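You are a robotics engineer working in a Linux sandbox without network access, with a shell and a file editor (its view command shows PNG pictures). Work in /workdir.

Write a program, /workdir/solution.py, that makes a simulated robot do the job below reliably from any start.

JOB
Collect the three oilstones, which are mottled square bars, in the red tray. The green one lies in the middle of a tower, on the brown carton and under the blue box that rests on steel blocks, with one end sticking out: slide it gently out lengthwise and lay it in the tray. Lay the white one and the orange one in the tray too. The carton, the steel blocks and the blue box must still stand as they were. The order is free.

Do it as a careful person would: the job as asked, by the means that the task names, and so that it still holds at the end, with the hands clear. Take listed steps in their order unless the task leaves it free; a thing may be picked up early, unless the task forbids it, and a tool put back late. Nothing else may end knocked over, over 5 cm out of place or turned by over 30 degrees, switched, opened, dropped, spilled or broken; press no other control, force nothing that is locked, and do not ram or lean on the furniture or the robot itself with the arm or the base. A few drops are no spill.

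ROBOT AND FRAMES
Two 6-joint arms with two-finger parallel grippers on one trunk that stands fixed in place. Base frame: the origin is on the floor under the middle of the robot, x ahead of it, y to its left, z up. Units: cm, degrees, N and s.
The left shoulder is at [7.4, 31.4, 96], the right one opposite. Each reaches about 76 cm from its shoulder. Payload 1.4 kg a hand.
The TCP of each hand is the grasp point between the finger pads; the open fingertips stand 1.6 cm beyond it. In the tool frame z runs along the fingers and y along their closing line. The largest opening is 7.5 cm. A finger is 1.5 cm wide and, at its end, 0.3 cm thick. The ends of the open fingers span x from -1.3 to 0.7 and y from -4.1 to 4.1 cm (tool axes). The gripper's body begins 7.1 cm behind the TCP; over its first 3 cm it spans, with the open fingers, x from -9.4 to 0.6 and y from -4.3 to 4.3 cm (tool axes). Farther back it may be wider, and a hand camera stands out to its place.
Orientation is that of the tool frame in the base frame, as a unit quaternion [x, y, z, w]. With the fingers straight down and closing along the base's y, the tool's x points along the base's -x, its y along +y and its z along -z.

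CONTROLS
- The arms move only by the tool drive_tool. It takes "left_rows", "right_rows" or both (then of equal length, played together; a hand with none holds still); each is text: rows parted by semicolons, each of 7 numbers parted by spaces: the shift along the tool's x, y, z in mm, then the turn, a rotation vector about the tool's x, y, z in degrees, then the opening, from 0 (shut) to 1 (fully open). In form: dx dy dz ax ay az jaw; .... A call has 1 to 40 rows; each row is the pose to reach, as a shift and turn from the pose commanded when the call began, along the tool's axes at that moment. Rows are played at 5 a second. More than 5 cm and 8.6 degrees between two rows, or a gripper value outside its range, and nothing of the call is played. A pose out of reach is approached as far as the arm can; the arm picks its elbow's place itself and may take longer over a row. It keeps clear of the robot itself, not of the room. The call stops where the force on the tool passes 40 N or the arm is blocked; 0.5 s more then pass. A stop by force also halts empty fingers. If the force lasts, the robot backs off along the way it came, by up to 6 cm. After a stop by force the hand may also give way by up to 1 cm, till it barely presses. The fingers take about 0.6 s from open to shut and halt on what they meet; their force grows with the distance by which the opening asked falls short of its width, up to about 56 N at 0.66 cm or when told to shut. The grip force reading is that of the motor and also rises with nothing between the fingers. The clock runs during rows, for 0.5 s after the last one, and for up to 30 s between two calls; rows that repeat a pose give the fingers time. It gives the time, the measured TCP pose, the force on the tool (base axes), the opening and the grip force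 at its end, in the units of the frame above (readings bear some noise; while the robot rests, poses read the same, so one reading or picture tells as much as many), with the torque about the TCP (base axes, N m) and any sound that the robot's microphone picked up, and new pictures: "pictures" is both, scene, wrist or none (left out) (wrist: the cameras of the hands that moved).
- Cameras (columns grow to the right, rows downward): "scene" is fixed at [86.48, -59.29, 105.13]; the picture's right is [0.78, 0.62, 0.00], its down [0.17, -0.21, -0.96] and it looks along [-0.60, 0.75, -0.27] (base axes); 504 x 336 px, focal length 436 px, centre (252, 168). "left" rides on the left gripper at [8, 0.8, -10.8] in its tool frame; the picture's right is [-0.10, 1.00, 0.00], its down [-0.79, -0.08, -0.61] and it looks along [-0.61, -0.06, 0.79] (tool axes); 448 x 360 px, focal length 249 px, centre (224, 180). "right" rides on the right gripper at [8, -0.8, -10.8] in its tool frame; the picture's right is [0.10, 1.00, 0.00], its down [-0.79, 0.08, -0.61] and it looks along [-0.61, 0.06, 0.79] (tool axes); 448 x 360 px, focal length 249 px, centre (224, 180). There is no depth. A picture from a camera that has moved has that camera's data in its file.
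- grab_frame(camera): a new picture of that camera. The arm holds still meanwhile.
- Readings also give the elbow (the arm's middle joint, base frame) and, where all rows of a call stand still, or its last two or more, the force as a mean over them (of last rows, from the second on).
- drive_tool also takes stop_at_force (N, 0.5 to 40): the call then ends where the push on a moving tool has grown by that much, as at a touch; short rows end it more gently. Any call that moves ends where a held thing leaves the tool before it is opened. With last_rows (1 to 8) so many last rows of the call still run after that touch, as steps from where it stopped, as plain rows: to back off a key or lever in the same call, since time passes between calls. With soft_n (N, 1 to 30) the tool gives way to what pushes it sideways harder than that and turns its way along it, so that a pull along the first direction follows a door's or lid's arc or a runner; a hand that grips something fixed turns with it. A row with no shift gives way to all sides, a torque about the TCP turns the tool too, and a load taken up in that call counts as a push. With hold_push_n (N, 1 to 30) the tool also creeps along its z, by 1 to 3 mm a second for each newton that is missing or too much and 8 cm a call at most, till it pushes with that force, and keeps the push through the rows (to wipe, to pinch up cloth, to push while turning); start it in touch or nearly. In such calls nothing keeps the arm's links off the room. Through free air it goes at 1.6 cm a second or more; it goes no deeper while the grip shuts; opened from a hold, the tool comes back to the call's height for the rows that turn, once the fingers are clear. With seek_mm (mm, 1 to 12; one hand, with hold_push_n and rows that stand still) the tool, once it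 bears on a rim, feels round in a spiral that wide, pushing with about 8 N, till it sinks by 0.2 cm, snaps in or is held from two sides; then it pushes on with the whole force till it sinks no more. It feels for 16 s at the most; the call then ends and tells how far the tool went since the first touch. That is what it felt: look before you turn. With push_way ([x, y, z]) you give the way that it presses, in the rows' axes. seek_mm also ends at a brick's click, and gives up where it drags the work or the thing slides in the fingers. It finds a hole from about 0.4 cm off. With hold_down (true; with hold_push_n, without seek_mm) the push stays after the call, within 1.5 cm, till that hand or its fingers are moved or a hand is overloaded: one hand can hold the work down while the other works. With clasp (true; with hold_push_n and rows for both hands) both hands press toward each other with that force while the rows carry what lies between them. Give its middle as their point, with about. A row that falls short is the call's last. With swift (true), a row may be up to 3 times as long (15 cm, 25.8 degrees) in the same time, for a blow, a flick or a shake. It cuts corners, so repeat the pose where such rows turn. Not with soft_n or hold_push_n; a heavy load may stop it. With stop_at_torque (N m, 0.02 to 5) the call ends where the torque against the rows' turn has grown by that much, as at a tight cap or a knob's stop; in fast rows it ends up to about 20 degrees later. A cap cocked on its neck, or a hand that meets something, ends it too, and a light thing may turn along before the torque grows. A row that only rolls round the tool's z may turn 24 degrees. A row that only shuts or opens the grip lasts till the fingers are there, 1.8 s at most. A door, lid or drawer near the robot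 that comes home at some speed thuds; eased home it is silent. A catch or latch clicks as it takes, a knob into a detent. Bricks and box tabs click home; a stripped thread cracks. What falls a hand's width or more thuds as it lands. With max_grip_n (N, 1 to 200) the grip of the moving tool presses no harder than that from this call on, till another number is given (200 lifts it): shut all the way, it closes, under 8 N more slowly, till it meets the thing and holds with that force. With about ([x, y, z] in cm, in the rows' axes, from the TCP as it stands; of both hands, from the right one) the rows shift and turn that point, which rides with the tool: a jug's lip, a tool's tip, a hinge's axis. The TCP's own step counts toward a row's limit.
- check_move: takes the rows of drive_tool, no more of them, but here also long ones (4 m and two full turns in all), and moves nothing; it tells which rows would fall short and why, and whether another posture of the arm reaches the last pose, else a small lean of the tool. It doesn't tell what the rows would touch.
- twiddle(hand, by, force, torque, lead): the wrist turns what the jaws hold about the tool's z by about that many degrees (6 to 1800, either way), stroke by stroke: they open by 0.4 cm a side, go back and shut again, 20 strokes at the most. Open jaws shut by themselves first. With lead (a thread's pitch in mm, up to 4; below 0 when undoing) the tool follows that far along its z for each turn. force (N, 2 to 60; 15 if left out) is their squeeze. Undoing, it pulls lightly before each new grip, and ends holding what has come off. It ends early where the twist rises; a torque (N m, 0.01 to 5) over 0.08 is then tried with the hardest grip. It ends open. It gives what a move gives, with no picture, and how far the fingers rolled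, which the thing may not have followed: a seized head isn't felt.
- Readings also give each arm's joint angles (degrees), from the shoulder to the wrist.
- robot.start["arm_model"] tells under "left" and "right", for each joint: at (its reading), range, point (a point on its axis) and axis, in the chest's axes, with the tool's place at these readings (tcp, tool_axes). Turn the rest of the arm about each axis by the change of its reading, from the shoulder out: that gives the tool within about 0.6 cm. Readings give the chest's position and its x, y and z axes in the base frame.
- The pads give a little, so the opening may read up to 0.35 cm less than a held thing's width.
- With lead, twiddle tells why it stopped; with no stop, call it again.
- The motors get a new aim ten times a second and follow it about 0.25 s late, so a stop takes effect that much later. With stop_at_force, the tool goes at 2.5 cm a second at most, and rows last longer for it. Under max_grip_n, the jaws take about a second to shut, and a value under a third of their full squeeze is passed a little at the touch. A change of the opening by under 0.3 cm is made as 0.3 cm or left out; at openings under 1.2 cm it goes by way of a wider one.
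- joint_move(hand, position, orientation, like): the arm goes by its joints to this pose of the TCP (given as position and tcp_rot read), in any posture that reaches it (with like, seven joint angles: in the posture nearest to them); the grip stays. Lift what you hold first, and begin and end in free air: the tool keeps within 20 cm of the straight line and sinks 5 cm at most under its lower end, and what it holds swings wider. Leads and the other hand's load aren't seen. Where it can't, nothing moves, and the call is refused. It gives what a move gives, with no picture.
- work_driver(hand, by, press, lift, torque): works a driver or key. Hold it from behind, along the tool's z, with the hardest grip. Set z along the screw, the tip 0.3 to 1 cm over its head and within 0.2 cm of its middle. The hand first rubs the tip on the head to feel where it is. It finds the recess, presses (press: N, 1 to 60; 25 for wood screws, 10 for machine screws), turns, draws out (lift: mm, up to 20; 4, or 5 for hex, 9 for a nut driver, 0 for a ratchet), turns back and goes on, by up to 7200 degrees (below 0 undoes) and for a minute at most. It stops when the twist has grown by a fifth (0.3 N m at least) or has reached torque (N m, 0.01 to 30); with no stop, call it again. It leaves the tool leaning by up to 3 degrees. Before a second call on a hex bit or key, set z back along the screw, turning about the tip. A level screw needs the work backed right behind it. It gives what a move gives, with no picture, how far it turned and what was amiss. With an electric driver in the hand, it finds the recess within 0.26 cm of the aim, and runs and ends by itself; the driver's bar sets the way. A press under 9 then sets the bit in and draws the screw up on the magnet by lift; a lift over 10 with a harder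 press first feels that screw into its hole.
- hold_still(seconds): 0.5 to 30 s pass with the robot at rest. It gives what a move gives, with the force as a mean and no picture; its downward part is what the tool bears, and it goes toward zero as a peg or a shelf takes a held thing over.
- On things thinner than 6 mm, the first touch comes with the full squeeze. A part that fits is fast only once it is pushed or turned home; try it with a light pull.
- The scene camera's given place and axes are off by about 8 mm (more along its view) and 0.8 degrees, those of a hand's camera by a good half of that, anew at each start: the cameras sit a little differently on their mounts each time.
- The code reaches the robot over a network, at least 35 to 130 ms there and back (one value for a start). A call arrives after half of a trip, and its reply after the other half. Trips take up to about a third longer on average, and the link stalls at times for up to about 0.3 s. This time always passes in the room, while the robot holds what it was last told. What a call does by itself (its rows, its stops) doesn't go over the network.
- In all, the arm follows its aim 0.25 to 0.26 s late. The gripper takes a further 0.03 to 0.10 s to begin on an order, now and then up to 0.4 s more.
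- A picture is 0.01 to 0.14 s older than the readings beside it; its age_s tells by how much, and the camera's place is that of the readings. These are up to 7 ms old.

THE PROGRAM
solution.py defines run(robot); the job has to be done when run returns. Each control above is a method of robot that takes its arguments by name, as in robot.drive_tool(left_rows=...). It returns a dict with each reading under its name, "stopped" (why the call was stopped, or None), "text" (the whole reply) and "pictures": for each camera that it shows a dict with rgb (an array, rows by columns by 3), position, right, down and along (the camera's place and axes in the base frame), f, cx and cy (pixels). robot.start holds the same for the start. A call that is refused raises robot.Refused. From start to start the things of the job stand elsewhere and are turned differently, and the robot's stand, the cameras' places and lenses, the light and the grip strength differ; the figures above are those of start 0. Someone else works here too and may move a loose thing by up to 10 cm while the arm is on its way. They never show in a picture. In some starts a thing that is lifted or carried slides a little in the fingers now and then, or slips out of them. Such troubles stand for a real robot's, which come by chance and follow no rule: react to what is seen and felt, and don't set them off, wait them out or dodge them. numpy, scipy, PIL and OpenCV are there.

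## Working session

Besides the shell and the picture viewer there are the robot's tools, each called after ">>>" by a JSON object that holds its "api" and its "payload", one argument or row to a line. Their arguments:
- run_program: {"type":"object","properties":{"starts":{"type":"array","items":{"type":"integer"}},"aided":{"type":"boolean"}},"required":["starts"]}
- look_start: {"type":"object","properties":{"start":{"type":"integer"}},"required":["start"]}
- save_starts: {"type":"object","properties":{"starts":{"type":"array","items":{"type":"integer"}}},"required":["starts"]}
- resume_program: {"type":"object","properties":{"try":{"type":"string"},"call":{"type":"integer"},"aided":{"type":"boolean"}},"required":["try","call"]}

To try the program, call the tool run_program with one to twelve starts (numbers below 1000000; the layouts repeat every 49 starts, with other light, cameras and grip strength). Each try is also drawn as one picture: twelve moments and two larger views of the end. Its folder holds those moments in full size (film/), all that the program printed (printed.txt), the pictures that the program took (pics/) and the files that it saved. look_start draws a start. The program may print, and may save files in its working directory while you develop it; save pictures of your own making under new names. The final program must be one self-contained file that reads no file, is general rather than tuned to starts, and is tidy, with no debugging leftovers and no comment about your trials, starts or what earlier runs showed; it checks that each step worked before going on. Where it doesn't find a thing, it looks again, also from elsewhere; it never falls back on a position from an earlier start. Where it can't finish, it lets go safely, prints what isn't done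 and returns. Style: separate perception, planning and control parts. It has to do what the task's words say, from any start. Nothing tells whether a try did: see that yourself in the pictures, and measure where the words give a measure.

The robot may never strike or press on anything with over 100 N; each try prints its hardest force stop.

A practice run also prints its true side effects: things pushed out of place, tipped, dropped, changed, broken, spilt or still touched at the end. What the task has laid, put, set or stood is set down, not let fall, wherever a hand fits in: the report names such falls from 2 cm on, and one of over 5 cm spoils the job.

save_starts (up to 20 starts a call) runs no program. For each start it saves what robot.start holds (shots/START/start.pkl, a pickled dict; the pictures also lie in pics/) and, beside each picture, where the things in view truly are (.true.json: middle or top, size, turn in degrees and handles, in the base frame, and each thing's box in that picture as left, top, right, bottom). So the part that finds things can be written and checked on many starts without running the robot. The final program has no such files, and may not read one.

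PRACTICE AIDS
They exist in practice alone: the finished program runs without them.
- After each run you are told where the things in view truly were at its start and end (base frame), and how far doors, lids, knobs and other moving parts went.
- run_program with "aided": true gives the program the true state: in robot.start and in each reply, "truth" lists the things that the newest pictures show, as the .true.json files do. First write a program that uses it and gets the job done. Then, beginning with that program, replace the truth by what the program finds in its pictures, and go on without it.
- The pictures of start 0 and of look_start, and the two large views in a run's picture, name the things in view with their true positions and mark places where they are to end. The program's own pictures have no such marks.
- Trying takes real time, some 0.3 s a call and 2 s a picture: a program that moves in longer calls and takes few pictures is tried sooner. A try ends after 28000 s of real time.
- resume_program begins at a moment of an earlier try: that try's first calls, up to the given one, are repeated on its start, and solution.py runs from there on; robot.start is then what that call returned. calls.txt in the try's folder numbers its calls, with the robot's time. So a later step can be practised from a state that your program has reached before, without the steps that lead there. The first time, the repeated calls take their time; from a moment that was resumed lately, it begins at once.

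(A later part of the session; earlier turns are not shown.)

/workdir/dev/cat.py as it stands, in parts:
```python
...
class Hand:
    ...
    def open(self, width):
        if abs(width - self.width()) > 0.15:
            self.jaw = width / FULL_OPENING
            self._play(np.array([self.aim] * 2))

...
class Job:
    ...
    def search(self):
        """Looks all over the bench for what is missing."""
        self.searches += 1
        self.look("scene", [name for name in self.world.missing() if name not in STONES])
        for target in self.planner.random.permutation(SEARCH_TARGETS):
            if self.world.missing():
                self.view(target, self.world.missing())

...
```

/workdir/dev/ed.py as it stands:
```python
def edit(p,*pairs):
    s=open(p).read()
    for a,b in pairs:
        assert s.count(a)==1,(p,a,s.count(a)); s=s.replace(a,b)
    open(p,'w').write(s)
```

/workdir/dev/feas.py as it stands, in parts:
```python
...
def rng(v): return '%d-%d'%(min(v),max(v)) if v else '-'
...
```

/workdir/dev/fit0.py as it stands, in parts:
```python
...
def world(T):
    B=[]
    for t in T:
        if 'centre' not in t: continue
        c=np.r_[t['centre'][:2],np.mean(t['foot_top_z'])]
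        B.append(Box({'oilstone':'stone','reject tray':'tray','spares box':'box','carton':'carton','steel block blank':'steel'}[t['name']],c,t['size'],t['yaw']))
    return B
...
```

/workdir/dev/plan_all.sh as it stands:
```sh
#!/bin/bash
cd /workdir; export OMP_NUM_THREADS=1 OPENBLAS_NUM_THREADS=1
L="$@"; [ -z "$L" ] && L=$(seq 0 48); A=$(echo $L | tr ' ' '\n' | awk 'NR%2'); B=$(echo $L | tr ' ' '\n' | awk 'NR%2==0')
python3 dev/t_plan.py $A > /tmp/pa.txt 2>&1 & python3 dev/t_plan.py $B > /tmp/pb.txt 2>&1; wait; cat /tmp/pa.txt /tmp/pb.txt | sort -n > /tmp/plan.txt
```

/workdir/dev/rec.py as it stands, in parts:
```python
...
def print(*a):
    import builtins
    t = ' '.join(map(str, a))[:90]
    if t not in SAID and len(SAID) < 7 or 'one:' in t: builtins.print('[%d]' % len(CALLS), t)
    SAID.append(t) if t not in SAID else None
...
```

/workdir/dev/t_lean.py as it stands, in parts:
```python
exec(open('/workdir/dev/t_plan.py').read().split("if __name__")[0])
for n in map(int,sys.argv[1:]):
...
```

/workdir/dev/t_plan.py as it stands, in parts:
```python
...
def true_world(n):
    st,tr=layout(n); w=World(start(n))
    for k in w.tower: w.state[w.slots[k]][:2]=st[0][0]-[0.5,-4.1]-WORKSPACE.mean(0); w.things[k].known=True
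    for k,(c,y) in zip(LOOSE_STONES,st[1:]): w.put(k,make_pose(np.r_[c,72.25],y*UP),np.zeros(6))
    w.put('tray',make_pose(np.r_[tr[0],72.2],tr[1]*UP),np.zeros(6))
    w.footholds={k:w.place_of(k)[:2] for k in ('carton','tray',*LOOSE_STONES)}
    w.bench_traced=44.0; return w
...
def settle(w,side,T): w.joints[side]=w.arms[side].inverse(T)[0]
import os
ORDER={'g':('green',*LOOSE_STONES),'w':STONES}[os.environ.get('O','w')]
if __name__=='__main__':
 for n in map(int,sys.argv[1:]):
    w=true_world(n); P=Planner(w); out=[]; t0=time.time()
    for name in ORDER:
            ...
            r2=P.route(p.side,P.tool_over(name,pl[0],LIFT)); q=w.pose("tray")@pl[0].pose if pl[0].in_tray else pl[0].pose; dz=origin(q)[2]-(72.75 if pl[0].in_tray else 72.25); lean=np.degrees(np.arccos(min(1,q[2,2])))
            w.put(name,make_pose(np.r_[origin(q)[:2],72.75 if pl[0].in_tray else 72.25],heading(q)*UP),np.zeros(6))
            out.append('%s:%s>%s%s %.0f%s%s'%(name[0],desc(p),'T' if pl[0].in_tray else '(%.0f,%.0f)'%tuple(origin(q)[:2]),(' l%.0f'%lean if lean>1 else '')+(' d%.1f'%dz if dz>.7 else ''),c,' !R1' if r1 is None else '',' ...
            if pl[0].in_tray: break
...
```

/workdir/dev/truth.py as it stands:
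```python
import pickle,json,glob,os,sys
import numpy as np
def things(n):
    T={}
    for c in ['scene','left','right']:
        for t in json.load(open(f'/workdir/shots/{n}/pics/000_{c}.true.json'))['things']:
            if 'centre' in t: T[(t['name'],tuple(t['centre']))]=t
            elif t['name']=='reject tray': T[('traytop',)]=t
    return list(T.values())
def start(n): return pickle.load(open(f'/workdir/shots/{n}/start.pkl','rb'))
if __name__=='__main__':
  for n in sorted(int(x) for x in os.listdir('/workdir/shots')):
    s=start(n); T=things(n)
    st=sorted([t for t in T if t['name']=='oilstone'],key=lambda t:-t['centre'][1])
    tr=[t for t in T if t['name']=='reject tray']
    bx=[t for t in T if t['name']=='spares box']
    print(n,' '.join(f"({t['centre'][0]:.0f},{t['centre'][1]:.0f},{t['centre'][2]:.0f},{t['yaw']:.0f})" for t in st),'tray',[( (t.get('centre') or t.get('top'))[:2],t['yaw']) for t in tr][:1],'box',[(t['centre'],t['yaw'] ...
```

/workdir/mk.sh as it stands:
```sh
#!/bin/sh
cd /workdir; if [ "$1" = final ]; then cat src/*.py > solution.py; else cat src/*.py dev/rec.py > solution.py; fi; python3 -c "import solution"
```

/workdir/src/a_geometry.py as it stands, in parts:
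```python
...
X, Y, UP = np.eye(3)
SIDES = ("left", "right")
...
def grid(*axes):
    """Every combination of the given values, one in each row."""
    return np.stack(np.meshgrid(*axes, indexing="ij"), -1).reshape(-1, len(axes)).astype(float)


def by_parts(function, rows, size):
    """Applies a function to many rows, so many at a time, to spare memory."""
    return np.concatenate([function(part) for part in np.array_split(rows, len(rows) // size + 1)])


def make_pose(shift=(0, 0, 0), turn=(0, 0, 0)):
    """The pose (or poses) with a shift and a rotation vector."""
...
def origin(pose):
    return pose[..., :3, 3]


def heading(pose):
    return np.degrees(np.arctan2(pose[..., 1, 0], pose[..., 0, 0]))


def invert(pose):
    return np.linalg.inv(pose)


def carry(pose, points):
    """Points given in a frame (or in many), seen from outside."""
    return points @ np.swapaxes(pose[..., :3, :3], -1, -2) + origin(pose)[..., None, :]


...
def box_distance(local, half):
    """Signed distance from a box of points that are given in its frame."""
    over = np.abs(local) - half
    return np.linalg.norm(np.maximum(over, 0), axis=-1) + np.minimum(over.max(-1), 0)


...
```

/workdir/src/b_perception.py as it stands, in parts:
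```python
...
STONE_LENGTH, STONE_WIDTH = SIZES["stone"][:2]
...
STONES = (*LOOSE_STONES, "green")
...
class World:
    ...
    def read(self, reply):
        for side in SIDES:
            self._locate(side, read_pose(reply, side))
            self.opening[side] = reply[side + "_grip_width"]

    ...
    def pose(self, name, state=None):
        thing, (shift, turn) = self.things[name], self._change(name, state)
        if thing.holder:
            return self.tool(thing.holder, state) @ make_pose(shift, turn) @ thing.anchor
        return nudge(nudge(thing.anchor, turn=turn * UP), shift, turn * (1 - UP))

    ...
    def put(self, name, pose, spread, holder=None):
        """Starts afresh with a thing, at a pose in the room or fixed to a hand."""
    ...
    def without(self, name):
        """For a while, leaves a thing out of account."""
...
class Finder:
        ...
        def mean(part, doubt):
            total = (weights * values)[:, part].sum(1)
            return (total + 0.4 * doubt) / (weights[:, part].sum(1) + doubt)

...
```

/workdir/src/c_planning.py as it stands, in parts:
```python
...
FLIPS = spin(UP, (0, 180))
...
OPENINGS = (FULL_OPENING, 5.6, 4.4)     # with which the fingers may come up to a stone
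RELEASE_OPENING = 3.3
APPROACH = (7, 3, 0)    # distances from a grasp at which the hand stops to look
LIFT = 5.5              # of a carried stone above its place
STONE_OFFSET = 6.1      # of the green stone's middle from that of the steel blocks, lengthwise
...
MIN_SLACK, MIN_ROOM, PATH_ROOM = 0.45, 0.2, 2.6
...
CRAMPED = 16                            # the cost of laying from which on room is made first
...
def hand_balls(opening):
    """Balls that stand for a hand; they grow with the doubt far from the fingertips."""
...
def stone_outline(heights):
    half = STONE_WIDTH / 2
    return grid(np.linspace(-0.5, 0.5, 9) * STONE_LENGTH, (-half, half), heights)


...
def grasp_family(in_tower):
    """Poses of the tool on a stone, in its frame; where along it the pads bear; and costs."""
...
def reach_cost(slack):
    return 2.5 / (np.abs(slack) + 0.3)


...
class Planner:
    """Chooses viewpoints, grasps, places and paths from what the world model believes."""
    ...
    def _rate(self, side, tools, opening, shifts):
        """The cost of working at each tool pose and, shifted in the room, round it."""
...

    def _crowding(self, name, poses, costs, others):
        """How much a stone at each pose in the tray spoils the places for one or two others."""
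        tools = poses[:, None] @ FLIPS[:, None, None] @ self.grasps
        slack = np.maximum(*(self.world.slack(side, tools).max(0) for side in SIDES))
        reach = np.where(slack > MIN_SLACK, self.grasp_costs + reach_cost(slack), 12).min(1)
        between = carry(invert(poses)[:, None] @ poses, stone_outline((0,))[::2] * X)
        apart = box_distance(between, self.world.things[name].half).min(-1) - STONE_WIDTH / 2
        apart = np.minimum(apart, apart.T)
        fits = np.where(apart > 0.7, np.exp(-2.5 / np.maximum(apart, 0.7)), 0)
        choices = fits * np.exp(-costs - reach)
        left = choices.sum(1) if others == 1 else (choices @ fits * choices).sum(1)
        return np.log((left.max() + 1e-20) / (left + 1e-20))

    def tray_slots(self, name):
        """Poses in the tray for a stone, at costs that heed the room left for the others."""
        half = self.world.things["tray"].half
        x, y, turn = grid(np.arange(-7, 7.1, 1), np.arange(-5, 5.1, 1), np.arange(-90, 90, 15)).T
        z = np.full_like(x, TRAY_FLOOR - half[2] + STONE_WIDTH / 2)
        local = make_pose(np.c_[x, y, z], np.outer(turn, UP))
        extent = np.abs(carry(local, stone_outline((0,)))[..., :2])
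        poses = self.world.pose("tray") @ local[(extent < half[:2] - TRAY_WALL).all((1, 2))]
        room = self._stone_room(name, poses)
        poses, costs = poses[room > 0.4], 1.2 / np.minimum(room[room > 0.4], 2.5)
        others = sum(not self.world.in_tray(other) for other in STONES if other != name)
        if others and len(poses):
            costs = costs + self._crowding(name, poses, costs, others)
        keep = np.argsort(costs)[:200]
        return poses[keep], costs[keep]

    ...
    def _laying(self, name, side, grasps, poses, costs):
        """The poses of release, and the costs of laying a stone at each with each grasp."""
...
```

```bash
cd /workdir && cat > dev/t_tray.py <<'EOF'
# t_tray.py N.. : lays three stones with noise (no pick), prints the cost of each laying (L = needs a lean)
import sys
argv=sys.argv[1:]; sys.argv=sys.argv[:1]
exec(open('/workdir/dev/t_plan.py').read().split("if __name__")[0])
for n in map(int,argv):
    res=[]; t0=time.time()
    for rep in range(2):
        w=true_world(n); P=Planner(w); rng=np.random.default_rng(100*n+rep); out=[]
        tr=w.pose('tray')
        for name in STONES:
            slots=P.tray_slots(name); best=(np.inf,None,None)
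            for sd in SIDES:
                if len(slots[0]):
                    poses,c=P._laying(name,sd,P.grasps,*slots); c=c+P.grasp_costs+(name!='green')*rng.random(len(P.grasps))*1.5; i=np.unravel_index(c.argmin(),c.shape)
                    if c[i]<best[0]: best=(c[i],poses[i[0]],sd)
            if best[1] is None: out.append('inf'); break
            q=best[1]; lean=q[2,2]<.999 or q[2,3]>73.3; l=invert(tr)@q
            out.append('%.0f%s'%(best[0],'L' if lean else '')+('(%.1f,%.1f,%.0f)'%(*origin(l)[:2],(heading(l)+90.5)%180-90.5) if rep==0 else ''))
            w.put(name,make_pose(np.r_[origin(q)[:2]+rng.normal(size=2)*.25,72.75],(heading(q)+rng.normal()*1.0)*UP),np.zeros(6))
        res.append(' '.join(out))
    print(n,'%.0fs'%(time.time()-t0),' | '.join(res),flush=True)
EOF
cat > dev/tray_all.sh <<'EOF'
#!/bin/bash
cd /workdir; export OMP_NUM_THREADS=1 OPENBLAS_NUM_THREADS=1
python3 dev/t_tray.py $(seq 0 2 48) > /tmp/ta.txt 2>&1 & python3 dev/t_tray.py $(seq 1 2 48) > /tmp/tb.txt 2>&1; wait; cat /tmp/ta.txt /tmp/tb.txt | sort -n > /tmp/tray.txt
python3 - <<'EOP'
import re,numpy as np
L=[l for l in open('/tmp/tray.txt')]; third=[];second=[];bad=[]
for l in L:
    for part in re.sub(r'\(.*?\)','',l).split(None,2)[2].split('|'):
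        p=part.split(); third.append(p[-1]); second+=p[:-1]
    if re.search('L|inf',l): bad.append(l.strip())
f=lambda a:np.array([min(float(x.strip('L')),25) for x in a])
print('third: mean %.2f lean %d inf %d >10: %d | others mean %.2f lean %d | time %.1f'%(f(third).mean(),sum('L' in x for x in third),sum('inf' in x for x in third),(f(third)>10).sum(),f(second).mean(),sum('L' in x for x in second),np.mean([float(l.split()[1][:-1]) for l in L])))
print('\n'.join(bad[:14]))
EOP
EOF
chmod +x dev/tray_all.sh
cat > /tmp/t.py <<'EOF'
exec(open('/workdir/dev/pt.py').read())
G,mid,cost=grasp_family(False); b=hand_balls(RELEASE_OPENING)
for g in G:
    t=np.degrees(np.arcsin(-g[2,0])); s=origin(g)[0]
    if abs(s)<.1 or s>5:
        p=carry(g,b[:,:3]); f=lambda top,off: min(gp for gp in np.arange(0.3,3,.05) if (box_distance(p-[0,1.25+gp+2,top-5],np.array([20,2,5]))-b[:,3]).min()>MIN_ROOM)
        print('s%.0f t%.0f stone %.2f wall %.2f'%(s,t,f(1.25,0),f(0.65,0)),end=' ; ')
EOF
python3 /tmp/t.py; echo; dev/tray_all.sh
```

```text
s0 t-26 stone 2.15 wall 1.05 ; s0 t-14 stone 1.20 wall 1.05 ; s0 t-0 stone 1.20 wall 1.05 ; s0 t12 stone 1.20 wall 1.05 ; s0 t24 stone 1.20 wall 1.05 ; s0 t33 stone 1.20 wall 1.05 ; s0 t39 stone 1.20 wall 1.15 ; s0 t44 stone 1.35 wall 1.20 ; s5 t39 stone 1.20 wall 1.15 ; s5 t44 stone 1.35 wall 1.20 ; s5 t49 stone 1.45 wall 1.20 ; 
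third: mean 6.11 lean 4 inf 0 >10: 0 | others mean 5.80 lean 0 | time 4.5
7 1s 7(-2.0,0.0,0) 8(-2.0,-4.0,0) 9L(-2.0,4.0,0) | 7 7 10
27 3s 6(-1.0,-0.0,0) 6(-1.0,-4.0,0) 8L(-2.0,4.0,0) | 6 6 6
35 4s 6(-1.0,0.0,0) 7(-1.0,-4.0,0) 9L(2.0,4.0,0) | 6 7 6
41 5s 6(0.0,0.0,0) 6(-1.0,4.0,0) 6(-1.0,-4.0,0) | 5 6 8L
```

```bash
cd /workdir && python3 - <<'EOF'
import sys; sys.path.insert(0,'dev')
from ed import edit
edit('dev/t_plan.py',
("w.put(name,make_pose(np.r_[origin(q)[:2],72.75 if pl[0].in_tray else 72.25],heading(q)*UP),np.zeros(6))",
 "w.put(name,make_pose(np.r_[origin(q)[:2]+NOISE*rng.normal(size=2),72.75 if pl[0].in_tray else 72.25],(heading(q)+4*NOISE*rng.normal())*UP),np.zeros(6))"),
("w=true_world(n); P=Planner(w); out=[]; t0=time.time()","w=true_world(n%49); P=Planner(w); out=[]; t0=time.time(); rng=np.random.default_rng(n)"),
("import os\n","import os\nNOISE=float(os.environ.get('NOISE',0))\n"),
("'T' if pl[0].in_tray else","'T(%.1f,%.1f,%.0f)'%(*origin(pl[0].pose)[:2],(heading(pl[0].pose)+90.5)%180-90.5) if pl[0].in_tray else"))
EOF
cat > dev/tight.sh <<'EOF'
#!/bin/bash
# offline planner with laying noise on the layouts where stones lie along the tray
cd /workdir; L=$(for n in $(grep -E '^[0-9]+ [0-9]+s [0-9]+L?\([^)]*,-?0\)' /tmp/tray0.txt | cut -d' ' -f1); do echo $n $((n+49)); done)
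NOISE=0.25 dev/plan_all.sh $L; python3 - <<'EOP'
import re,numpy as np
L=[l.strip() for l in open('/tmp/plan.txt')]; c=[min(float(re.findall(r'(\S+)$',l.replace(' !R1','').replace(' !R2',''))[0]),25) for l in L if ' ok ' in l]
print(len(L),'BAD',sum('BAD' in l for l in L),'last cost %.2f'%np.mean(c),'>10:',sum(x>10 for x in c),'leans',sum(len(re.findall(r'T\S+ [ld]\d',l)) for l in L),'stagings',sum(l.count('>(') for l in L),'time %.0f'%np.mean([float(l.split()[2][:-1]) for l in L]))
for l in L:
    if 'BAD' in l or re.search(r'T\S+ [ld]\d',l): print(l.split()[0],l.split()[1],*re.findall(r'>([^|]*)',l))
EOP
EOF
chmod +x dev/tight.sh; cp /tmp/tray.txt /tmp/tray0.txt; time dev/tight.sh
```

```text
74 BAD 1 last cost 5.86 >10: 0 leans 16 stagings 26 time 13
3 ok T(0.0,0.0,0) 4  T(1.0,-4.0,0) 4  T(2.0,4.0,0) l12 10
5 ok T(0.0,0.0,0) 5  T(-2.0,-4.0,0) 5  T(-1.0,4.0,0) l12 5
6 ok T(-1.0,-0.0,0) 5  T(-1.0,-4.0,0) 5  T(7.0,0.0,-90) l12 7
16 ok T(1.0,0.0,0) 4  T(-2.0,4.0,0) 5  T(-1.0,-4.0,-15) l9 d0.9 4
18 ok T(1.0,0.0,0) 5  T(2.0,4.0,0) l12 5  T(1.0,-4.0,0) 5
26 BAD T(-2.0,4.0,0) 8  T(-1.0,-4.0,0) 8  (50,12) inf  (48,11) inf  (48,23) inf
31 ok T(0.0,0.0,0) 5  T(1.0,4.0,0) 5  T(1.0,-4.0,0) l25 5
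32 ok T(-1.0,-0.0,0) 6  T(-1.0,-4.0,0) 6  T(-2.0,5.0,0) l12 7
40 ok T(0.0,-0.0,0) 4  T(1.0,-4.0,0) 4  T(2.0,5.0,0) l9 d0.9 6
41 ok T(6.0,-0.0,-90) 5  T(-5.0,0.0,-75) 6  T(0.0,0.0,-75) l12 5
45 ok T(1.0,0.0,0) 7  T(1.0,4.0,0) l25 7  (47,-9) 7  T(2.0,-4.0,0) 7
54 ok T(0.0,0.0,0) 5  T(-2.0,-4.0,0) 6  T(-2.0,4.0,0) l12 6
55 ok T(-1.0,-0.0,0) 5  T(-1.0,4.0,0) 5  (47,21) 10  T(-2.0,-5.0,0) l9 d0.9 10
65 ok T(1.0,0.0,0) 4  T(-1.0,-4.0,0) 4  T(2.0,4.0,0) l12 5
81 ok T(-1.0,-0.0,0) 6  T(-1.0,-4.0,0) 6  T(-2.0,5.0,0) l12 7
89 ok T(0.0,-0.0,0) 4  T(1.0,-4.0,0) 4  T(2.0,5.0,0) l9 d0.9 5
94 ok T(1.0,0.0,0) 7  T(1.0,4.0,0) l25 7  (46,-6) 9  T(2.0,-4.0,0) 9
real	8m3.686s
user	15m38.662s
sys	0m7.671s
```

```bash
cd /workdir && python3 - <<'EOF'
import sys; sys.path.insert(0,'dev')
from ed import edit
edit('src/c_planning.py',
('''    def _crowding(self, name, poses, costs, others):
        """How much a stone at each pose in the tray spoils the places for one or two others."""
        tools = poses[:, None] @ FLIPS[:, None, None] @ self.grasps
        slack = np.maximum(*(self.world.slack(side, tools).max(0) for side in SIDES))
        reach = np.where(slack > MIN_SLACK, self.grasp_costs + reach_cost(slack), 12).min(1)
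        between = carry(invert(poses)[:, None] @ poses, stone_outline((0,))[::2] * X)
        apart = box_distance(between, self.world.things[name].half).min(-1) - STONE_WIDTH / 2
        apart = np.minimum(apart, apart.T)
        fits = np.where(apart > 0.7, np.exp(-2.5 / np.maximum(apart, 0.7)), 0)
        choices = fits * np.exp(-costs - reach)
''','''    def _effort(self, name, side, poses):
        """The cost of laying a stone at each pose, with the grasps that reach it best."""
        tools = poses[:, None] @ (FLIPS[:, None] @ self.grasps).reshape(-1, 4, 4)
        slack, costs = self.world.slack(side, tools), np.tile(self.grasp_costs, len(FLIPS))
        best = np.argsort(np.where(slack > MIN_SLACK, costs + reach_cost(slack), np.inf))[:, :5]
        tools = tools[np.arange(len(poses))[:, None], best]
        with self.world.without(name):
            return (self._rate(side, tools, RELEASE_OPENING, np.zeros((1, 3))) + costs[best]).min(1)

    def _crowding(self, name, poses, costs, others):
        """How much a stone at each pose in the tray spoils the places for one or two others."""
        def gaps(part):
            axes = carry(invert(part)[:, None] @ poses, stone_outline((0,))[::2] * X)
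            return box_distance(axes, self.world.things[name].half).min(-1) - STONE_WIDTH / 2

        apart = by_parts(gaps, poses, 100)
        apart = np.minimum(apart, apart.T)
        fits = np.where(apart > 0.7, np.exp(-1 / np.clip(apart - FINGER_GAP, 0.15, 2)), 0)
        effort = np.min([self._effort(name, side, poses) for side in SIDES], 0)
        choices = fits * np.exp(-costs - np.minimum(effort, CRAMPED))
'''),
('''        x, y, turn = grid(np.arange(-7, 7.1, 1), np.arange(-5, 5.1, 1), np.arange(-90, 90, 15)).T
''','''        x, y, turn = np.vstack([grid(range(-7, 8), range(-5, 6), range(-90, 90, 15)),
                                grid(range(-3, 4), np.arange(-4.5, 5), (0,))]).T
'''),
('''RELEASE_OPENING = 3.3
''','''RELEASE_OPENING = 3.3
FINGER_GAP = 1.15       # the least between two stones that lets a finger in
'''))
EOF
timeout 570 dev/tight.sh
```

```text
74 BAD 0 last cost 4.32 >10: 0 leans 10 stagings 20 time 14
5 ok T(6.0,0.0,-90) 7  T(-6.0,0.0,-90) 6  T(0.0,0.0,75) l12 5
12 ok T(6.0,0.0,-90) 5  T(1.0,0.0,-90) 4  T(-7.0,0.0,-90) l12 3
14 ok T(1.0,4.5,0) 5  T(-2.0,0.5,0) 6  T(2.0,-3.0,15) l25 4
20 ok T(1.0,-4.5,0) 7  T(1.0,-0.5,0) 6  T(-7.0,0.0,-90) l25 4
21 ok T(6.0,0.0,-90) 6  T(-2.0,4.0,0) 5  T(-2.0,-3.0,15) l12 5
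32 ok T(-6.0,-0.0,-90) 7  T(-1.0,-0.0,-90) 7  T(5.0,0.0,-75) l15 d1.2 6
54 ok T(6.0,0.0,-90) 7  T(-6.0,0.0,-90) 6  T(1.0,0.0,-75) l12 5
63 ok T(1.0,4.5,0) 5  T(-1.0,1.0,0) 5  T(-0.0,-3.0,15) l25 3
81 ok T(-6.0,-0.0,-90) 7  T(-1.0,-0.0,-90) 7  T(5.0,0.0,-75) l15 d1.2 6
97 ok T(1.0,-4.5,0) 7  T(1.0,-0.5,0) 6  T(-7.0,0.0,-90) l15 d1.2 5
```

```bash
cd /workdir; awk 'length>100{print FILENAME": "FNR}' src/*.py; ./mk.sh; dev/plan_all.sh; grep -c " ok " /tmp/plan.txt; grep -E "BAD|!R|rror" /tmp/plan.txt | cut -c1-200; grep -o ">(" /tmp/plan.txt | wc -l
```

```text
src/b_perception.py: 772
src/c_planning.py: 384
49
19
```

>>> {"api": "run_program", "payload": {
  "starts": [102,105,107,109,26,32,14,20],
  "aided": true
}}

```text
start 102: the program ran to its end; ended at 396 s after 208 calls; force stops 0; side effects: none; picture: runs/024_start102/film.png
truly, at the start (base frame, cm): oilstone middle [57.5, 25.2, 82.2], turned -90.0 degrees; reject tray top [56.1, -6.2, 71.5], turned -91.0 degrees; oilstone middle [48.2, 13.1, 72.2], turned 99.0 degrees; oilstone middle [55.9, -36.7, 72.2], turned 42.0 degrees; spares box middle [52.5, 31.3, 88.0], turned -90.0 degrees; reject tray middle [56.1, -6.2, 72.2], turned -91.0 degrees; steel block blank middle [52.5, 31.3, 84.0], turned -90.0 degrees; steel block blank middle [52.5, 31.3, 82.0], turned -90.0 degrees; steel block blank middle [61.5, 31.3, 84.0], turned -90.0 degrees; carton middle [57.0, 29.3, 76.0], turned -85.0 degrees; steel block blank middle [61.5, 31.3, 82.0], turned -90.0 degrees
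truly, at the end (base frame, cm): oilstone middle [56.2, -6.1, 72.7], turned 179.0 degrees; reject tray top [56.1, -6.2, 71.5], turned -91.0 degrees; oilstone middle [55.8, -0.2, 72.7], turned 179.0 degrees; oilstone middle [55.9, -12.0, 72.7], turned -1.0 degrees; spares box middle [52.5, 31.3, 88.0], turned -90.0 degrees; steel block blank middle [52.5, 31.3, 84.0], turned -90.0 degrees; steel block blank middle [52.5, 31.3, 82.0], turned -90.0 degrees; carton middle [57.0, 29.3, 76.0], turned -85.0 degrees
[31] the left hand was stopped: stopped in row 6 (left hand): the held thing left the tool; the
[167] the right hand was stopped: stopped in row 6 (right hand): the held thing left the tool; t
[208] Done: the three stones lie in the tray.

start 105: the program ran to its end; ended at 356 s after 176 calls; force stops 0; side effects: none; picture: runs/024_start105/film.png
truly, at the start (base frame, cm): oilstone middle [62.8, 25.9, 82.2], turned -90.0 degrees; reject tray top [68.1, -4.9, 71.5], turned -16.0 degrees; oilstone middle [47.0, 19.7, 72.2], turned -72.0 degrees; oilstone middle [60.7, -25.1, 72.2], turned -145.0 degrees; spares box middle [57.8, 32.0, 88.0], turned -90.0 degrees; steel block blank middle [57.8, 32.0, 82.0], turned -90.0 degrees; reject tray middle [68.1, -4.9, 72.2], turned -16.0 degrees
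truly, at the end (base frame, cm): oilstone middle [66.4, -8.5, 72.7], turned 164.0 degrees; reject tray top [68.1, -4.9, 71.5], turned -16.0 degrees; oilstone middle [69.4, -0.4, 72.7], turned -15.0 degrees; oilstone middle [67.6, -4.2, 72.7], turned 164.0 degrees; spares box middle [57.8, 32.0, 88.0], turned -90.0 degrees; steel block blank middle [57.8, 32.0, 82.0], turned -90.0 degrees
[133] the green stone is not to be seen
[176] Done: the three stones lie in the tray.

start 107: the program ran to its end; ended at 324 s after 178 calls; force stops 0; side effects: none; picture: runs/024_start107/film.png
truly, at the start (base frame, cm): oilstone middle [61.7, 20.9, 82.2], turned -90.0 degrees; reject tray top [67.5, -13.0, 71.5], turned 34.0 degrees; oilstone middle [49.3, 13.1, 72.2], turned -86.0 degrees; oilstone middle [50.1, -34.8, 72.2], turned -122.0 degrees; spares box middle [56.7, 27.0, 88.0], turned -90.0 degrees; steel block blank middle [56.7, 27.0, 82.0], turned -90.0 degrees; steel block blank middle [65.7, 27.0, 84.0], turned -90.0 degrees; steel block blank middle [65.7, 27.0, 82.0], turned -90.0 degrees; carton middle [61.2, 25.0, 76.0], turned -85.0 degrees; reject tray middle [67.5, -13.0, 72.2], turned 34.0 degrees
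truly, at the end (base frame, cm): oilstone middle [64.4, -10.3, 72.7], turned -146.0 degrees; reject tray top [67.5, -13.0, 71.5], turned 34.0 degrees; oilstone middle [69.4, -17.4, 72.7], turned -146.0 degrees; oilstone middle [66.2, -14.5, 72.7], turned -146.0 degrees; spares box middle [56.7, 27.0, 88.0], turned -90.0 degrees; steel block blank middle [56.7, 27.0, 82.0], turned -90.0 degrees
[139] the right hand was stopped: stopped in row 4 (right hand): the held thing left the tool; t
[178] Done: the three stones lie in the tray.

start 109: the program ran to its end; ended at 298 s after 128 calls; force stops 0; side effects: none; picture: runs/024_start109/film.png
truly, at the start (base frame, cm): oilstone middle [42.4, 30.9, 82.2], turned -90.0 degrees; reject tray top [46.7, 5.9, 71.5], turned 53.0 degrees; oilstone middle [37.2, 21.4, 72.2], turned -178.0 degrees; oilstone middle [41.4, -28.4, 72.2], turned -138.0 degrees; spares box middle [37.4, 37.0, 88.0], turned -90.0 degrees; steel block blank middle [37.4, 37.0, 84.0], turned -90.0 degrees; steel block blank middle [46.4, 37.0, 84.0], turned -90.0 degrees; steel block blank middle [37.4, 37.0, 82.0], turned -90.0 degrees; steel block blank middle [46.4, 37.0, 82.0], turned -90.0 degrees; carton middle [41.9, 35.0, 76.0], turned -85.0 degrees; reject tray middle [46.7, 5.9, 72.2], turned 53.0 degrees
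truly, at the end (base frame, cm): oilstone middle [46.7, 5.7, 72.7], turned -127.0 degrees; reject tray top [46.7, 5.9, 71.5], turned 53.0 degrees; oilstone middle [42.3, 7.9, 72.7], turned 52.0 degrees; oilstone middle [49.7, 2.6, 72.7], turned -127.0 degrees; spares box middle [37.3, 37.1, 88.0], turned -90.0 degrees; steel block blank middle [37.3, 37.1, 84.0], turned -90.0 degrees; steel block blank middle [37.3, 37.1, 82.0], turned -90.0 degrees; steel block blank middle [46.3, 37.1, 84.0], turned -90.0 degrees; steel block blank middle [46.4, 37.1, 82.0], turned -90.0 degrees; carton middle [41.9, 35.0, 76.0], turned -85.0 degrees
[33] the first loose stone is not to be seen
[128] Done: the three stones lie in the tray.

start 26: the program ran to its end; ended at 290 s after 170 calls; force stops 0; side effects: none; picture: runs/024_start26/film.png
truly, at the start (base frame, cm): oilstone middle [76.6, 25.9, 82.2], turned -90.0 degrees; reject tray top [70.0, -8.5, 71.5], turned -10.0 degrees; oilstone middle [77.2, 14.2, 72.2], turned -161.0 degrees; oilstone middle [64.2, -34.0, 72.2], turned -86.0 degrees; spares box middle [71.6, 32.0, 88.0], turned -90.0 degrees
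truly, at the end (base frame, cm): oilstone middle [67.7, -12.2, 72.7], turned 172.0 degrees; reject tray top [70.0, -8.5, 71.5], turned -10.0 degrees; oilstone middle [69.3, -4.1, 72.7], turned 170.0 degrees; oilstone middle [69.7, -8.3, 72.7], turned -8.0 degrees; spares box middle [71.6, 32.0, 88.0], turned -90.0 degrees
[170] Done: the three stones lie in the tray.

start 32: the program ran to its end; ended at 1129 s after 366 calls; force stops 0; side effects: none; picture: runs/024_start32/film.png
truly, at the start (base frame, cm): oilstone middle [55.8, 20.9, 82.2], turned -90.0 degrees; reject tray top [59.5, -3.3, 71.5], turned -29.0 degrees; oilstone middle [38.0, 8.5, 72.2], turned -66.0 degrees; oilstone middle [46.5, -30.3, 72.2], turned -178.0 degrees; spares box middle [50.8, 27.0, 88.0], turned -90.0 degrees; steel block blank middle [50.8, 27.0, 84.0], turned -90.0 degrees; steel block blank middle [50.8, 27.0, 82.0], turned -90.0 degrees; steel block blank middle [59.8, 27.0, 84.0], turned -90.0 degrees; steel block blank middle [59.8, 27.0, 82.0], turned -90.0 degrees; carton middle [55.3, 25.0, 76.0], turned -85.0 degrees
truly, at the end (base frame, cm): oilstone middle [64.4, -6.2, 72.7], turned -103.0 degrees; oilstone middle [54.5, -0.5, 72.7], turned -120.0 degrees; oilstone middle [46.5, -30.3, 72.2], turned -178.0 degrees; spares box middle [51.5, 26.9, 88.0], turned -89.0 degrees; steel block blank middle [50.8, 27.0, 84.0], turned -90.0 degrees; steel block blank middle [50.8, 27.0, 82.0], turned -90.0 degrees; steel block blank middle [59.8, 27.0, 84.0], turned -90.0 degrees; steel block blank middle [59.8, 27.0, 82.0], turned -90.0 degrees; carton middle [55.3, 25.0, 76.0], turned -85.0 degrees
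[45] the second loose stone is not to be seen
[76] the second loose stone was missed
[86] the second loose stone is not where it was
[91] the second loose stone offers no grasp
[249] no clear path for the right hand
[366] Not done: these stones are yet to be laid: second loose

start 14: the program ran to its end; ended at 213 s after 117 calls; force stops 0; side effects: none; picture: runs/024_start14/film.png
truly, at the start (base frame, cm): oilstone middle [64.4, 25.9, 82.2], turned -90.0 degrees; reject tray top [49.2, -7.6, 71.5], turned -4.0 degrees; oilstone middle [56.2, 12.0, 72.2], turned -101.0 degrees; oilstone middle [66.4, -25.4, 72.2], turned -102.0 degrees; spares box middle [59.4, 32.0, 88.0], turned -90.0 degrees; reject tray middle [49.2, -7.6, 72.2], turned -4.0 degrees; steel block blank middle [59.4, 32.0, 84.0], turned -90.0 degrees; steel block blank middle [59.4, 32.0, 82.0], turned -90.0 degrees
truly, at the end (base frame, cm): oilstone middle [46.9, -10.4, 72.7], turned -168.0 degrees; reject tray top [49.2, -7.6, 71.5], turned -4.0 degrees; oilstone middle [55.5, -6.9, 72.7], turned -93.0 degrees; oilstone middle [47.2, -3.9, 72.7], turned 177.0 degrees; spares box middle [59.4, 32.0, 88.0], turned -90.0 degrees; steel block blank middle [59.4, 32.0, 84.0], turned -90.0 degrees; steel block blank middle [59.4, 32.0, 82.0], turned -90.0 degrees
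[117] Done: the three stones lie in the tray.

start 20: the program ran to its end; ended at 315 s after 142 calls; force stops 0; side effects: none; picture: runs/024_start20/film.png
truly, at the start (base frame, cm): oilstone middle [54.1, 25.9, 82.2], turned -90.0 degrees; reject tray top [55.5, -2.1, 71.5], turned -177.0 degrees; oilstone middle [35.0, 14.9, 72.2], turned 87.0 degrees; oilstone middle [57.2, -15.2, 72.2], turned -6.0 degrees; spares box middle [49.1, 32.0, 88.0], turned -90.0 degrees; reject tray middle [55.5, -2.1, 72.2], turned -177.0 degrees; steel block blank middle [49.1, 32.0, 84.0], turned -90.0 degrees; steel block blank middle [49.1, 32.0, 82.0], turned -90.0 degrees; steel block blank middle [58.1, 32.0, 84.0], turned -90.0 degrees; steel block blank middle [58.1, 32.0, 82.0], turned -90.0 degrees; carton middle [53.6, 30.0, 76.0], turned -85.0 degrees
truly, at the end (base frame, cm): oilstone middle [54.1, 1.7, 72.7], turned -177.0 degrees; reject tray top [55.5, -2.1, 71.5], turned -177.0 degrees; oilstone middle [54.4, -2.2, 72.7], turned 3.0 degrees; oilstone middle [54.4, -6.6, 72.7], turned 4.0 degrees; spares box middle [49.1, 32.0, 88.0], turned -90.0 degrees; steel block blank middle [49.1, 32.0, 84.0], turned -90.0 degrees; steel block blank middle [49.1, 32.0, 82.0], turned -90.0 degrees; steel block blank middle [58.1, 32.0, 84.0], turned -90.0 degrees; carton middle [53.6, 30.0, 76.0], turned -85.0 degrees; steel block blank middle [58.1, 32.0, 82.0], turned -90.0 degrees
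[19] the first loose stone is not where it was
[142] Done: the three stones lie in the tray.
```

```bash
cd /workdir; dev/n 024_start32 0 100 190 | grep -E "LOOK|PICK|SETBACK|SHUT" | cut -c1-200 | head -42
```

```text
1: LOOK#0 s 1s b d23.6/0.6; t d5.4/29.1 | c+ 0.60/0.37/0.9/0 t+ 0.61/0.69/1.0/3
5: LOOK#1 l 15s b d0.5/3.0; t d1.0/2.9; f d20.7/67.0; s d28.8/24.8 | c 0.66/0.39/0.5/4 t 0.75/0.81/0.6/1 f+ 0.95/0.73/0.7/0 s+ 0.55/0.35/0.5/0
7: LOOK#2 l 6s b d0.3/0.5 | c 0.64/0.32/0.8/2 !t 0.00/0.00/0.0/0
9: LOOK#3 l 5s b d0.3/0.4; t d0.1/0.4; f d0.3/0.3 | c 0.41/0.12/0.3/1 t 0.74/0.80/1.0/1 f 0.45/0.52/0.8/1
12: LOOK#4 r 4s b d2.1/4.2; t d1.0/4.2; f d0.7/4.4 | c 0.64/0.44/0.7/5 t 0.62/0.83/0.5/1 f 0.54/0.62/0.9/0 !s 0.08/0.02/0.7/0
14: LOOK#5 r 10s b d0.4/0.5; t d0.2/0.5; f d0.3/0.5 | c 0.68/0.47/0.7/2 t 0.51/0.82/0.9/0 f 0.70/0.00/0.3/0
16: LOOK#6 r 3s t d0.3/0.3 | !c 0.00/0.00/0.0/0 t 0.59/0.84/0.8/1 !f 0.06/0.00/0.3/0
16: PICK first loose R s2.0 t33 cost 0.0
19: LOOK#7 r 2s b d0.3/0.6; f d0.2/0.5 | c 0.49/0.00/0.3/1 f 0.55/0.48/1.0/1 !s 0.43/0.01/0.7/0
22: LOOK#8 r 5s b d0.2/0.2; f d0.1/0.2 | c 0.46/0.00/0.3/1 f 0.55/0.39/1.0/1 !s 0.50/-0.10/0.5/1
26: LOOK#9 r 3s b d0.1/0.2; f d0.1/0.2 | c 0.40/0.00/0.2/0 f 0.55/0.27/1.0/1 !s 0.48/0.00/0.5/1
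30: SHUT 2.46
32: LOOK#10 r 3s b d0.2/0.4; f* d2.4/1.5 | c 0.54/0.22/0.7/3 f++ 0.90/0.46/0.3/6 !s 0.21/0.07/0.5/0
34: LOOK#11 r 1s b d0.4/0.7; t d0.1/0.8; f* d0.0/0.1 | c 0.49/0.24/0.6/2 t 0.65/0.68/0.4/4 f 0.93/0.43/0.4/0
39: LOOK#12 r 1s b d0.3/0.1; t d0.3/0.2; f d0.3/0.1 | c 0.42/0.27/0.5/0 t 0.63/0.58/0.5/5 f 0.91/0.64/0.9/2
42: LOOK#13 r 1s b d0.3/0.3; t d0.3/0.3; f d0.2/0.3 | c 0.42/0.41/0.6/1 t 0.62/0.83/1.0/1 f 0.87/0.69/1.0/0 !s 0.09/0.00/0.3/0
42: PICK second loose R s0.0 t39 cost 0.0
45: LOOK#14 r 2s b d0.4/0.7; t d0.6/0.7; f d0.5/0.6 | c 0.66/0.23/0.8/4 t 0.75/0.47/0.5/1 f 0.71/0.11/0.4/1 !s+ 0.13/0.17/0.7/0
45: SETBACK the second loose stone is not to be seen
47: LOOK#15 r 4s b d0.2/0.2; t d0.3/0.3; f d0.2/0.2 | c 0.58/0.27/0.6/1 t 0.73/0.55/0.4/1 f 0.80/0.48/0.6/2 !s+ 0.75/0.00/0.4/0
49: LOOK#16 r 5s b d0.1/0.2; t d0.2/0.2; f d0.2/0.2; s d17.7/101.8 | c 0.68/0.32/0.4/1 t 0.85/0.76/1.0/1 f 0.81/0.51/1.0/1 s++ 0.53/0.44/0.6/0
52: LOOK#17 l 7s b d0.2/0.6; t d0.4/0.6; f d0.3/0.6 | c 0.50/0.23/0.5/1 t 0.77/0.73/0.6/1 f 0.84/0.00/0.3/0 !s++ 0.86/0.00/0.4/0
54: LOOK#18 l 6s b d0.2/0.4; t d0.3/0.4; f d0.3/0.4; s d8.5/38.2 | c 0.50/0.11/0.5/1 t 0.84/0.66/0.6/1 f 0.88/0.49/1.0/0 s++ 0.80/0.78/0.6/9
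56: LOOK#19 l 5s b d0.1/0.3; t d0.2/0.3 | c 0.72/0.41/0.8/1 t 0.82/0.56/0.3/0 !s+ 0.81/0.00/0.3/0
58: LOOK#20 l 9s b d0.3/0.4; t d0.5/0.4; f d0.5/0.4; s d3.7/12.9 | c 0.62/0.23/0.9/3 t 0.65/0.28/0.5/1 f 0.95/0.38/0.5/0 s+ 0.67/0.56/0.5/0
58: PICK second loose R s-4.0 t44 r82 o4 cost 0.0
61: LOOK#21 r 3s b d0.2/0.2; t d0.1/0.2; s d0.2/1.9 | c 0.63/0.39/1.0/1 t 0.81/0.00/0.3/0 s 0.48/-0.16/0.8/0
64: LOOK#22 r 2s b d0.3/0.3 | c 0.32/0.13/0.4/2 !s+ 0.58/0.17/1.0/1
66: LOOK#23 r 1s b d0.2/0.4 | c 0.41/0.08/0.4/4 !s+ 0.55/0.14/0.9/0
69: LOOK#24 r 1s b d0.3/0.2 | c 0.34/-0.04/0.2/7 !s 0.49/-0.09/0.7/1
76: SHUT 0.00
76: SETBACK the second loose stone was missed
78: PICK second loose R s-4.0 t44 r82 o4 cost 0.0
82: LOOK#25 r 2s b d0.2/0.4; t d0.3/0.4 | c 0.56/0.30/1.0/1 t 0.88/0.00/0.3/1 !s 0.36/-0.08/0.6/0
86: LOOK#26 r 1s b d0.3/0.3; s d6.2/27.2 | c 0.30/0.27/0.4/2 s+ 0.67/0.26/1.0/1
86: SETBACK the second loose stone is not where it was
86: PICK second loose None cost 0.0
91: LOOK#27 l 2s b d0.4/0.4; t d0.6/0.4; s d4.6/25.5 | c 0.50/0.30/0.9/3 t 0.65/0.14/0.3/0 s+ 0.65/0.52/0.5/0
91: SETBACK the second loose stone offers no grasp
91: PICK green R s-5.2 t-10 r-90 cost 0.0
94: LOOK#28 r 3s b d0.2/0.1 | c 0.72/0.48/0.8/2
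97: LOOK#29 r 1s b d0.2/0.3 | c 0.59/0.12/0.6/3
```

```bash
cd /workdir && OMP_NUM_THREADS=1 OPENBLAS_NUM_THREADS=1 python3 dev/replay.py 024_start32@1,4,6,8,10,16,18,20 | cut -c1-220
```

```text
1 l c d0.5/3.0 e(1.0 0.4 0.0 -1); t d1.0/2.9 e(0.7 -0.2 0.0 -1); f d20.7/67.0 e(1.4 -2.1 0.1 -1); s d28.8/24.8 e(-5.7 2.5 0.1 -89) | c 0.66/0.39/0.5/4 t 0.75/0.81/0.6/1 f+ 0.95/0.73/0.7/0 s+ 0.55/0.35/0.5/0
4 r c d2.1/4.2 e(1.0 0.1 0.1 -1); t d1.0/4.2 e(0.7 -0.4 0.0 -1); f d0.7/4.4 e(1.6 -2.4 0.1 -0) | c 0.64/0.44/0.7/5 t 0.62/0.83/0.5/1 f 0.54/0.62/0.9/0 !s 0.08/0.02/0.7/0
6 r t d0.3/0.3 e(0.7 -0.4 0.0 -1) | !c 0.00/0.00/0.0/0 t 0.59/0.84/0.8/1 !f 0.06/0.00/0.3/0
8 r c d0.2/0.2 e(1.0 0.1 -0.0 -1); f d0.1/0.2 e(1.7 -2.3 0.0 -1) | c 0.46/0.00/0.3/1 f 0.55/0.39/1.0/1 !s 0.50/-0.10/0.5/1
10 r c d0.2/0.4 e(1.0 0.2 -0.0 -1); f* d2.4/1.5 e(0.8 -0.0 0.2 -0) | c 0.54/0.22/0.7/3 f++ 0.90/0.46/0.3/6 !s 0.21/0.07/0.5/0
16 r c d0.1/0.2 e(0.9 0.2 -0.0 -0); t d0.2/0.2 e(0.8 -0.3 -0.1 -1); f d0.2/0.2 e(0.7 -0.3 0.0 -0); s d17.7/101.8 e(-12.2 -0.8 -0.0 37) | c 0.68/0.32/0.4/1 t 0.85/0.76/1.0/1 f 0.81/0.51/1.0/1 s++ 0.53/0.44/0.6/0
18 l c d0.2/0.4 e(1.1 0.0 -0.0 -0); t d0.3/0.4 e(0.8 -0.5 -0.1 -1); f d0.3/0.4 e(0.8 -0.4 0.0 -0); s d8.5/38.2 e(-10.1 7.3 -0.2 5) | c 0.50/0.11/0.5/1 t 0.84/0.66/0.6/1 f 0.88/0.49/1.0/0 s++ 0.80/0.78/0.6/9
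20 l c d0.3/0.4 e(1.2 -0.0 -0.0 -1); t d0.5/0.4 e(0.9 -0.6 -0.1 -1); f d0.5/0.4 e(0.9 -0.5 0.0 -0); s d3.7/12.9 e(-7.8 4.8 -0.3 16) | c 0.62/0.23/0.9/3 t 0.65/0.28/0.5/1 f 0.95/0.38/0.5/0 s+ 0.67/0.56/0.5/0
```

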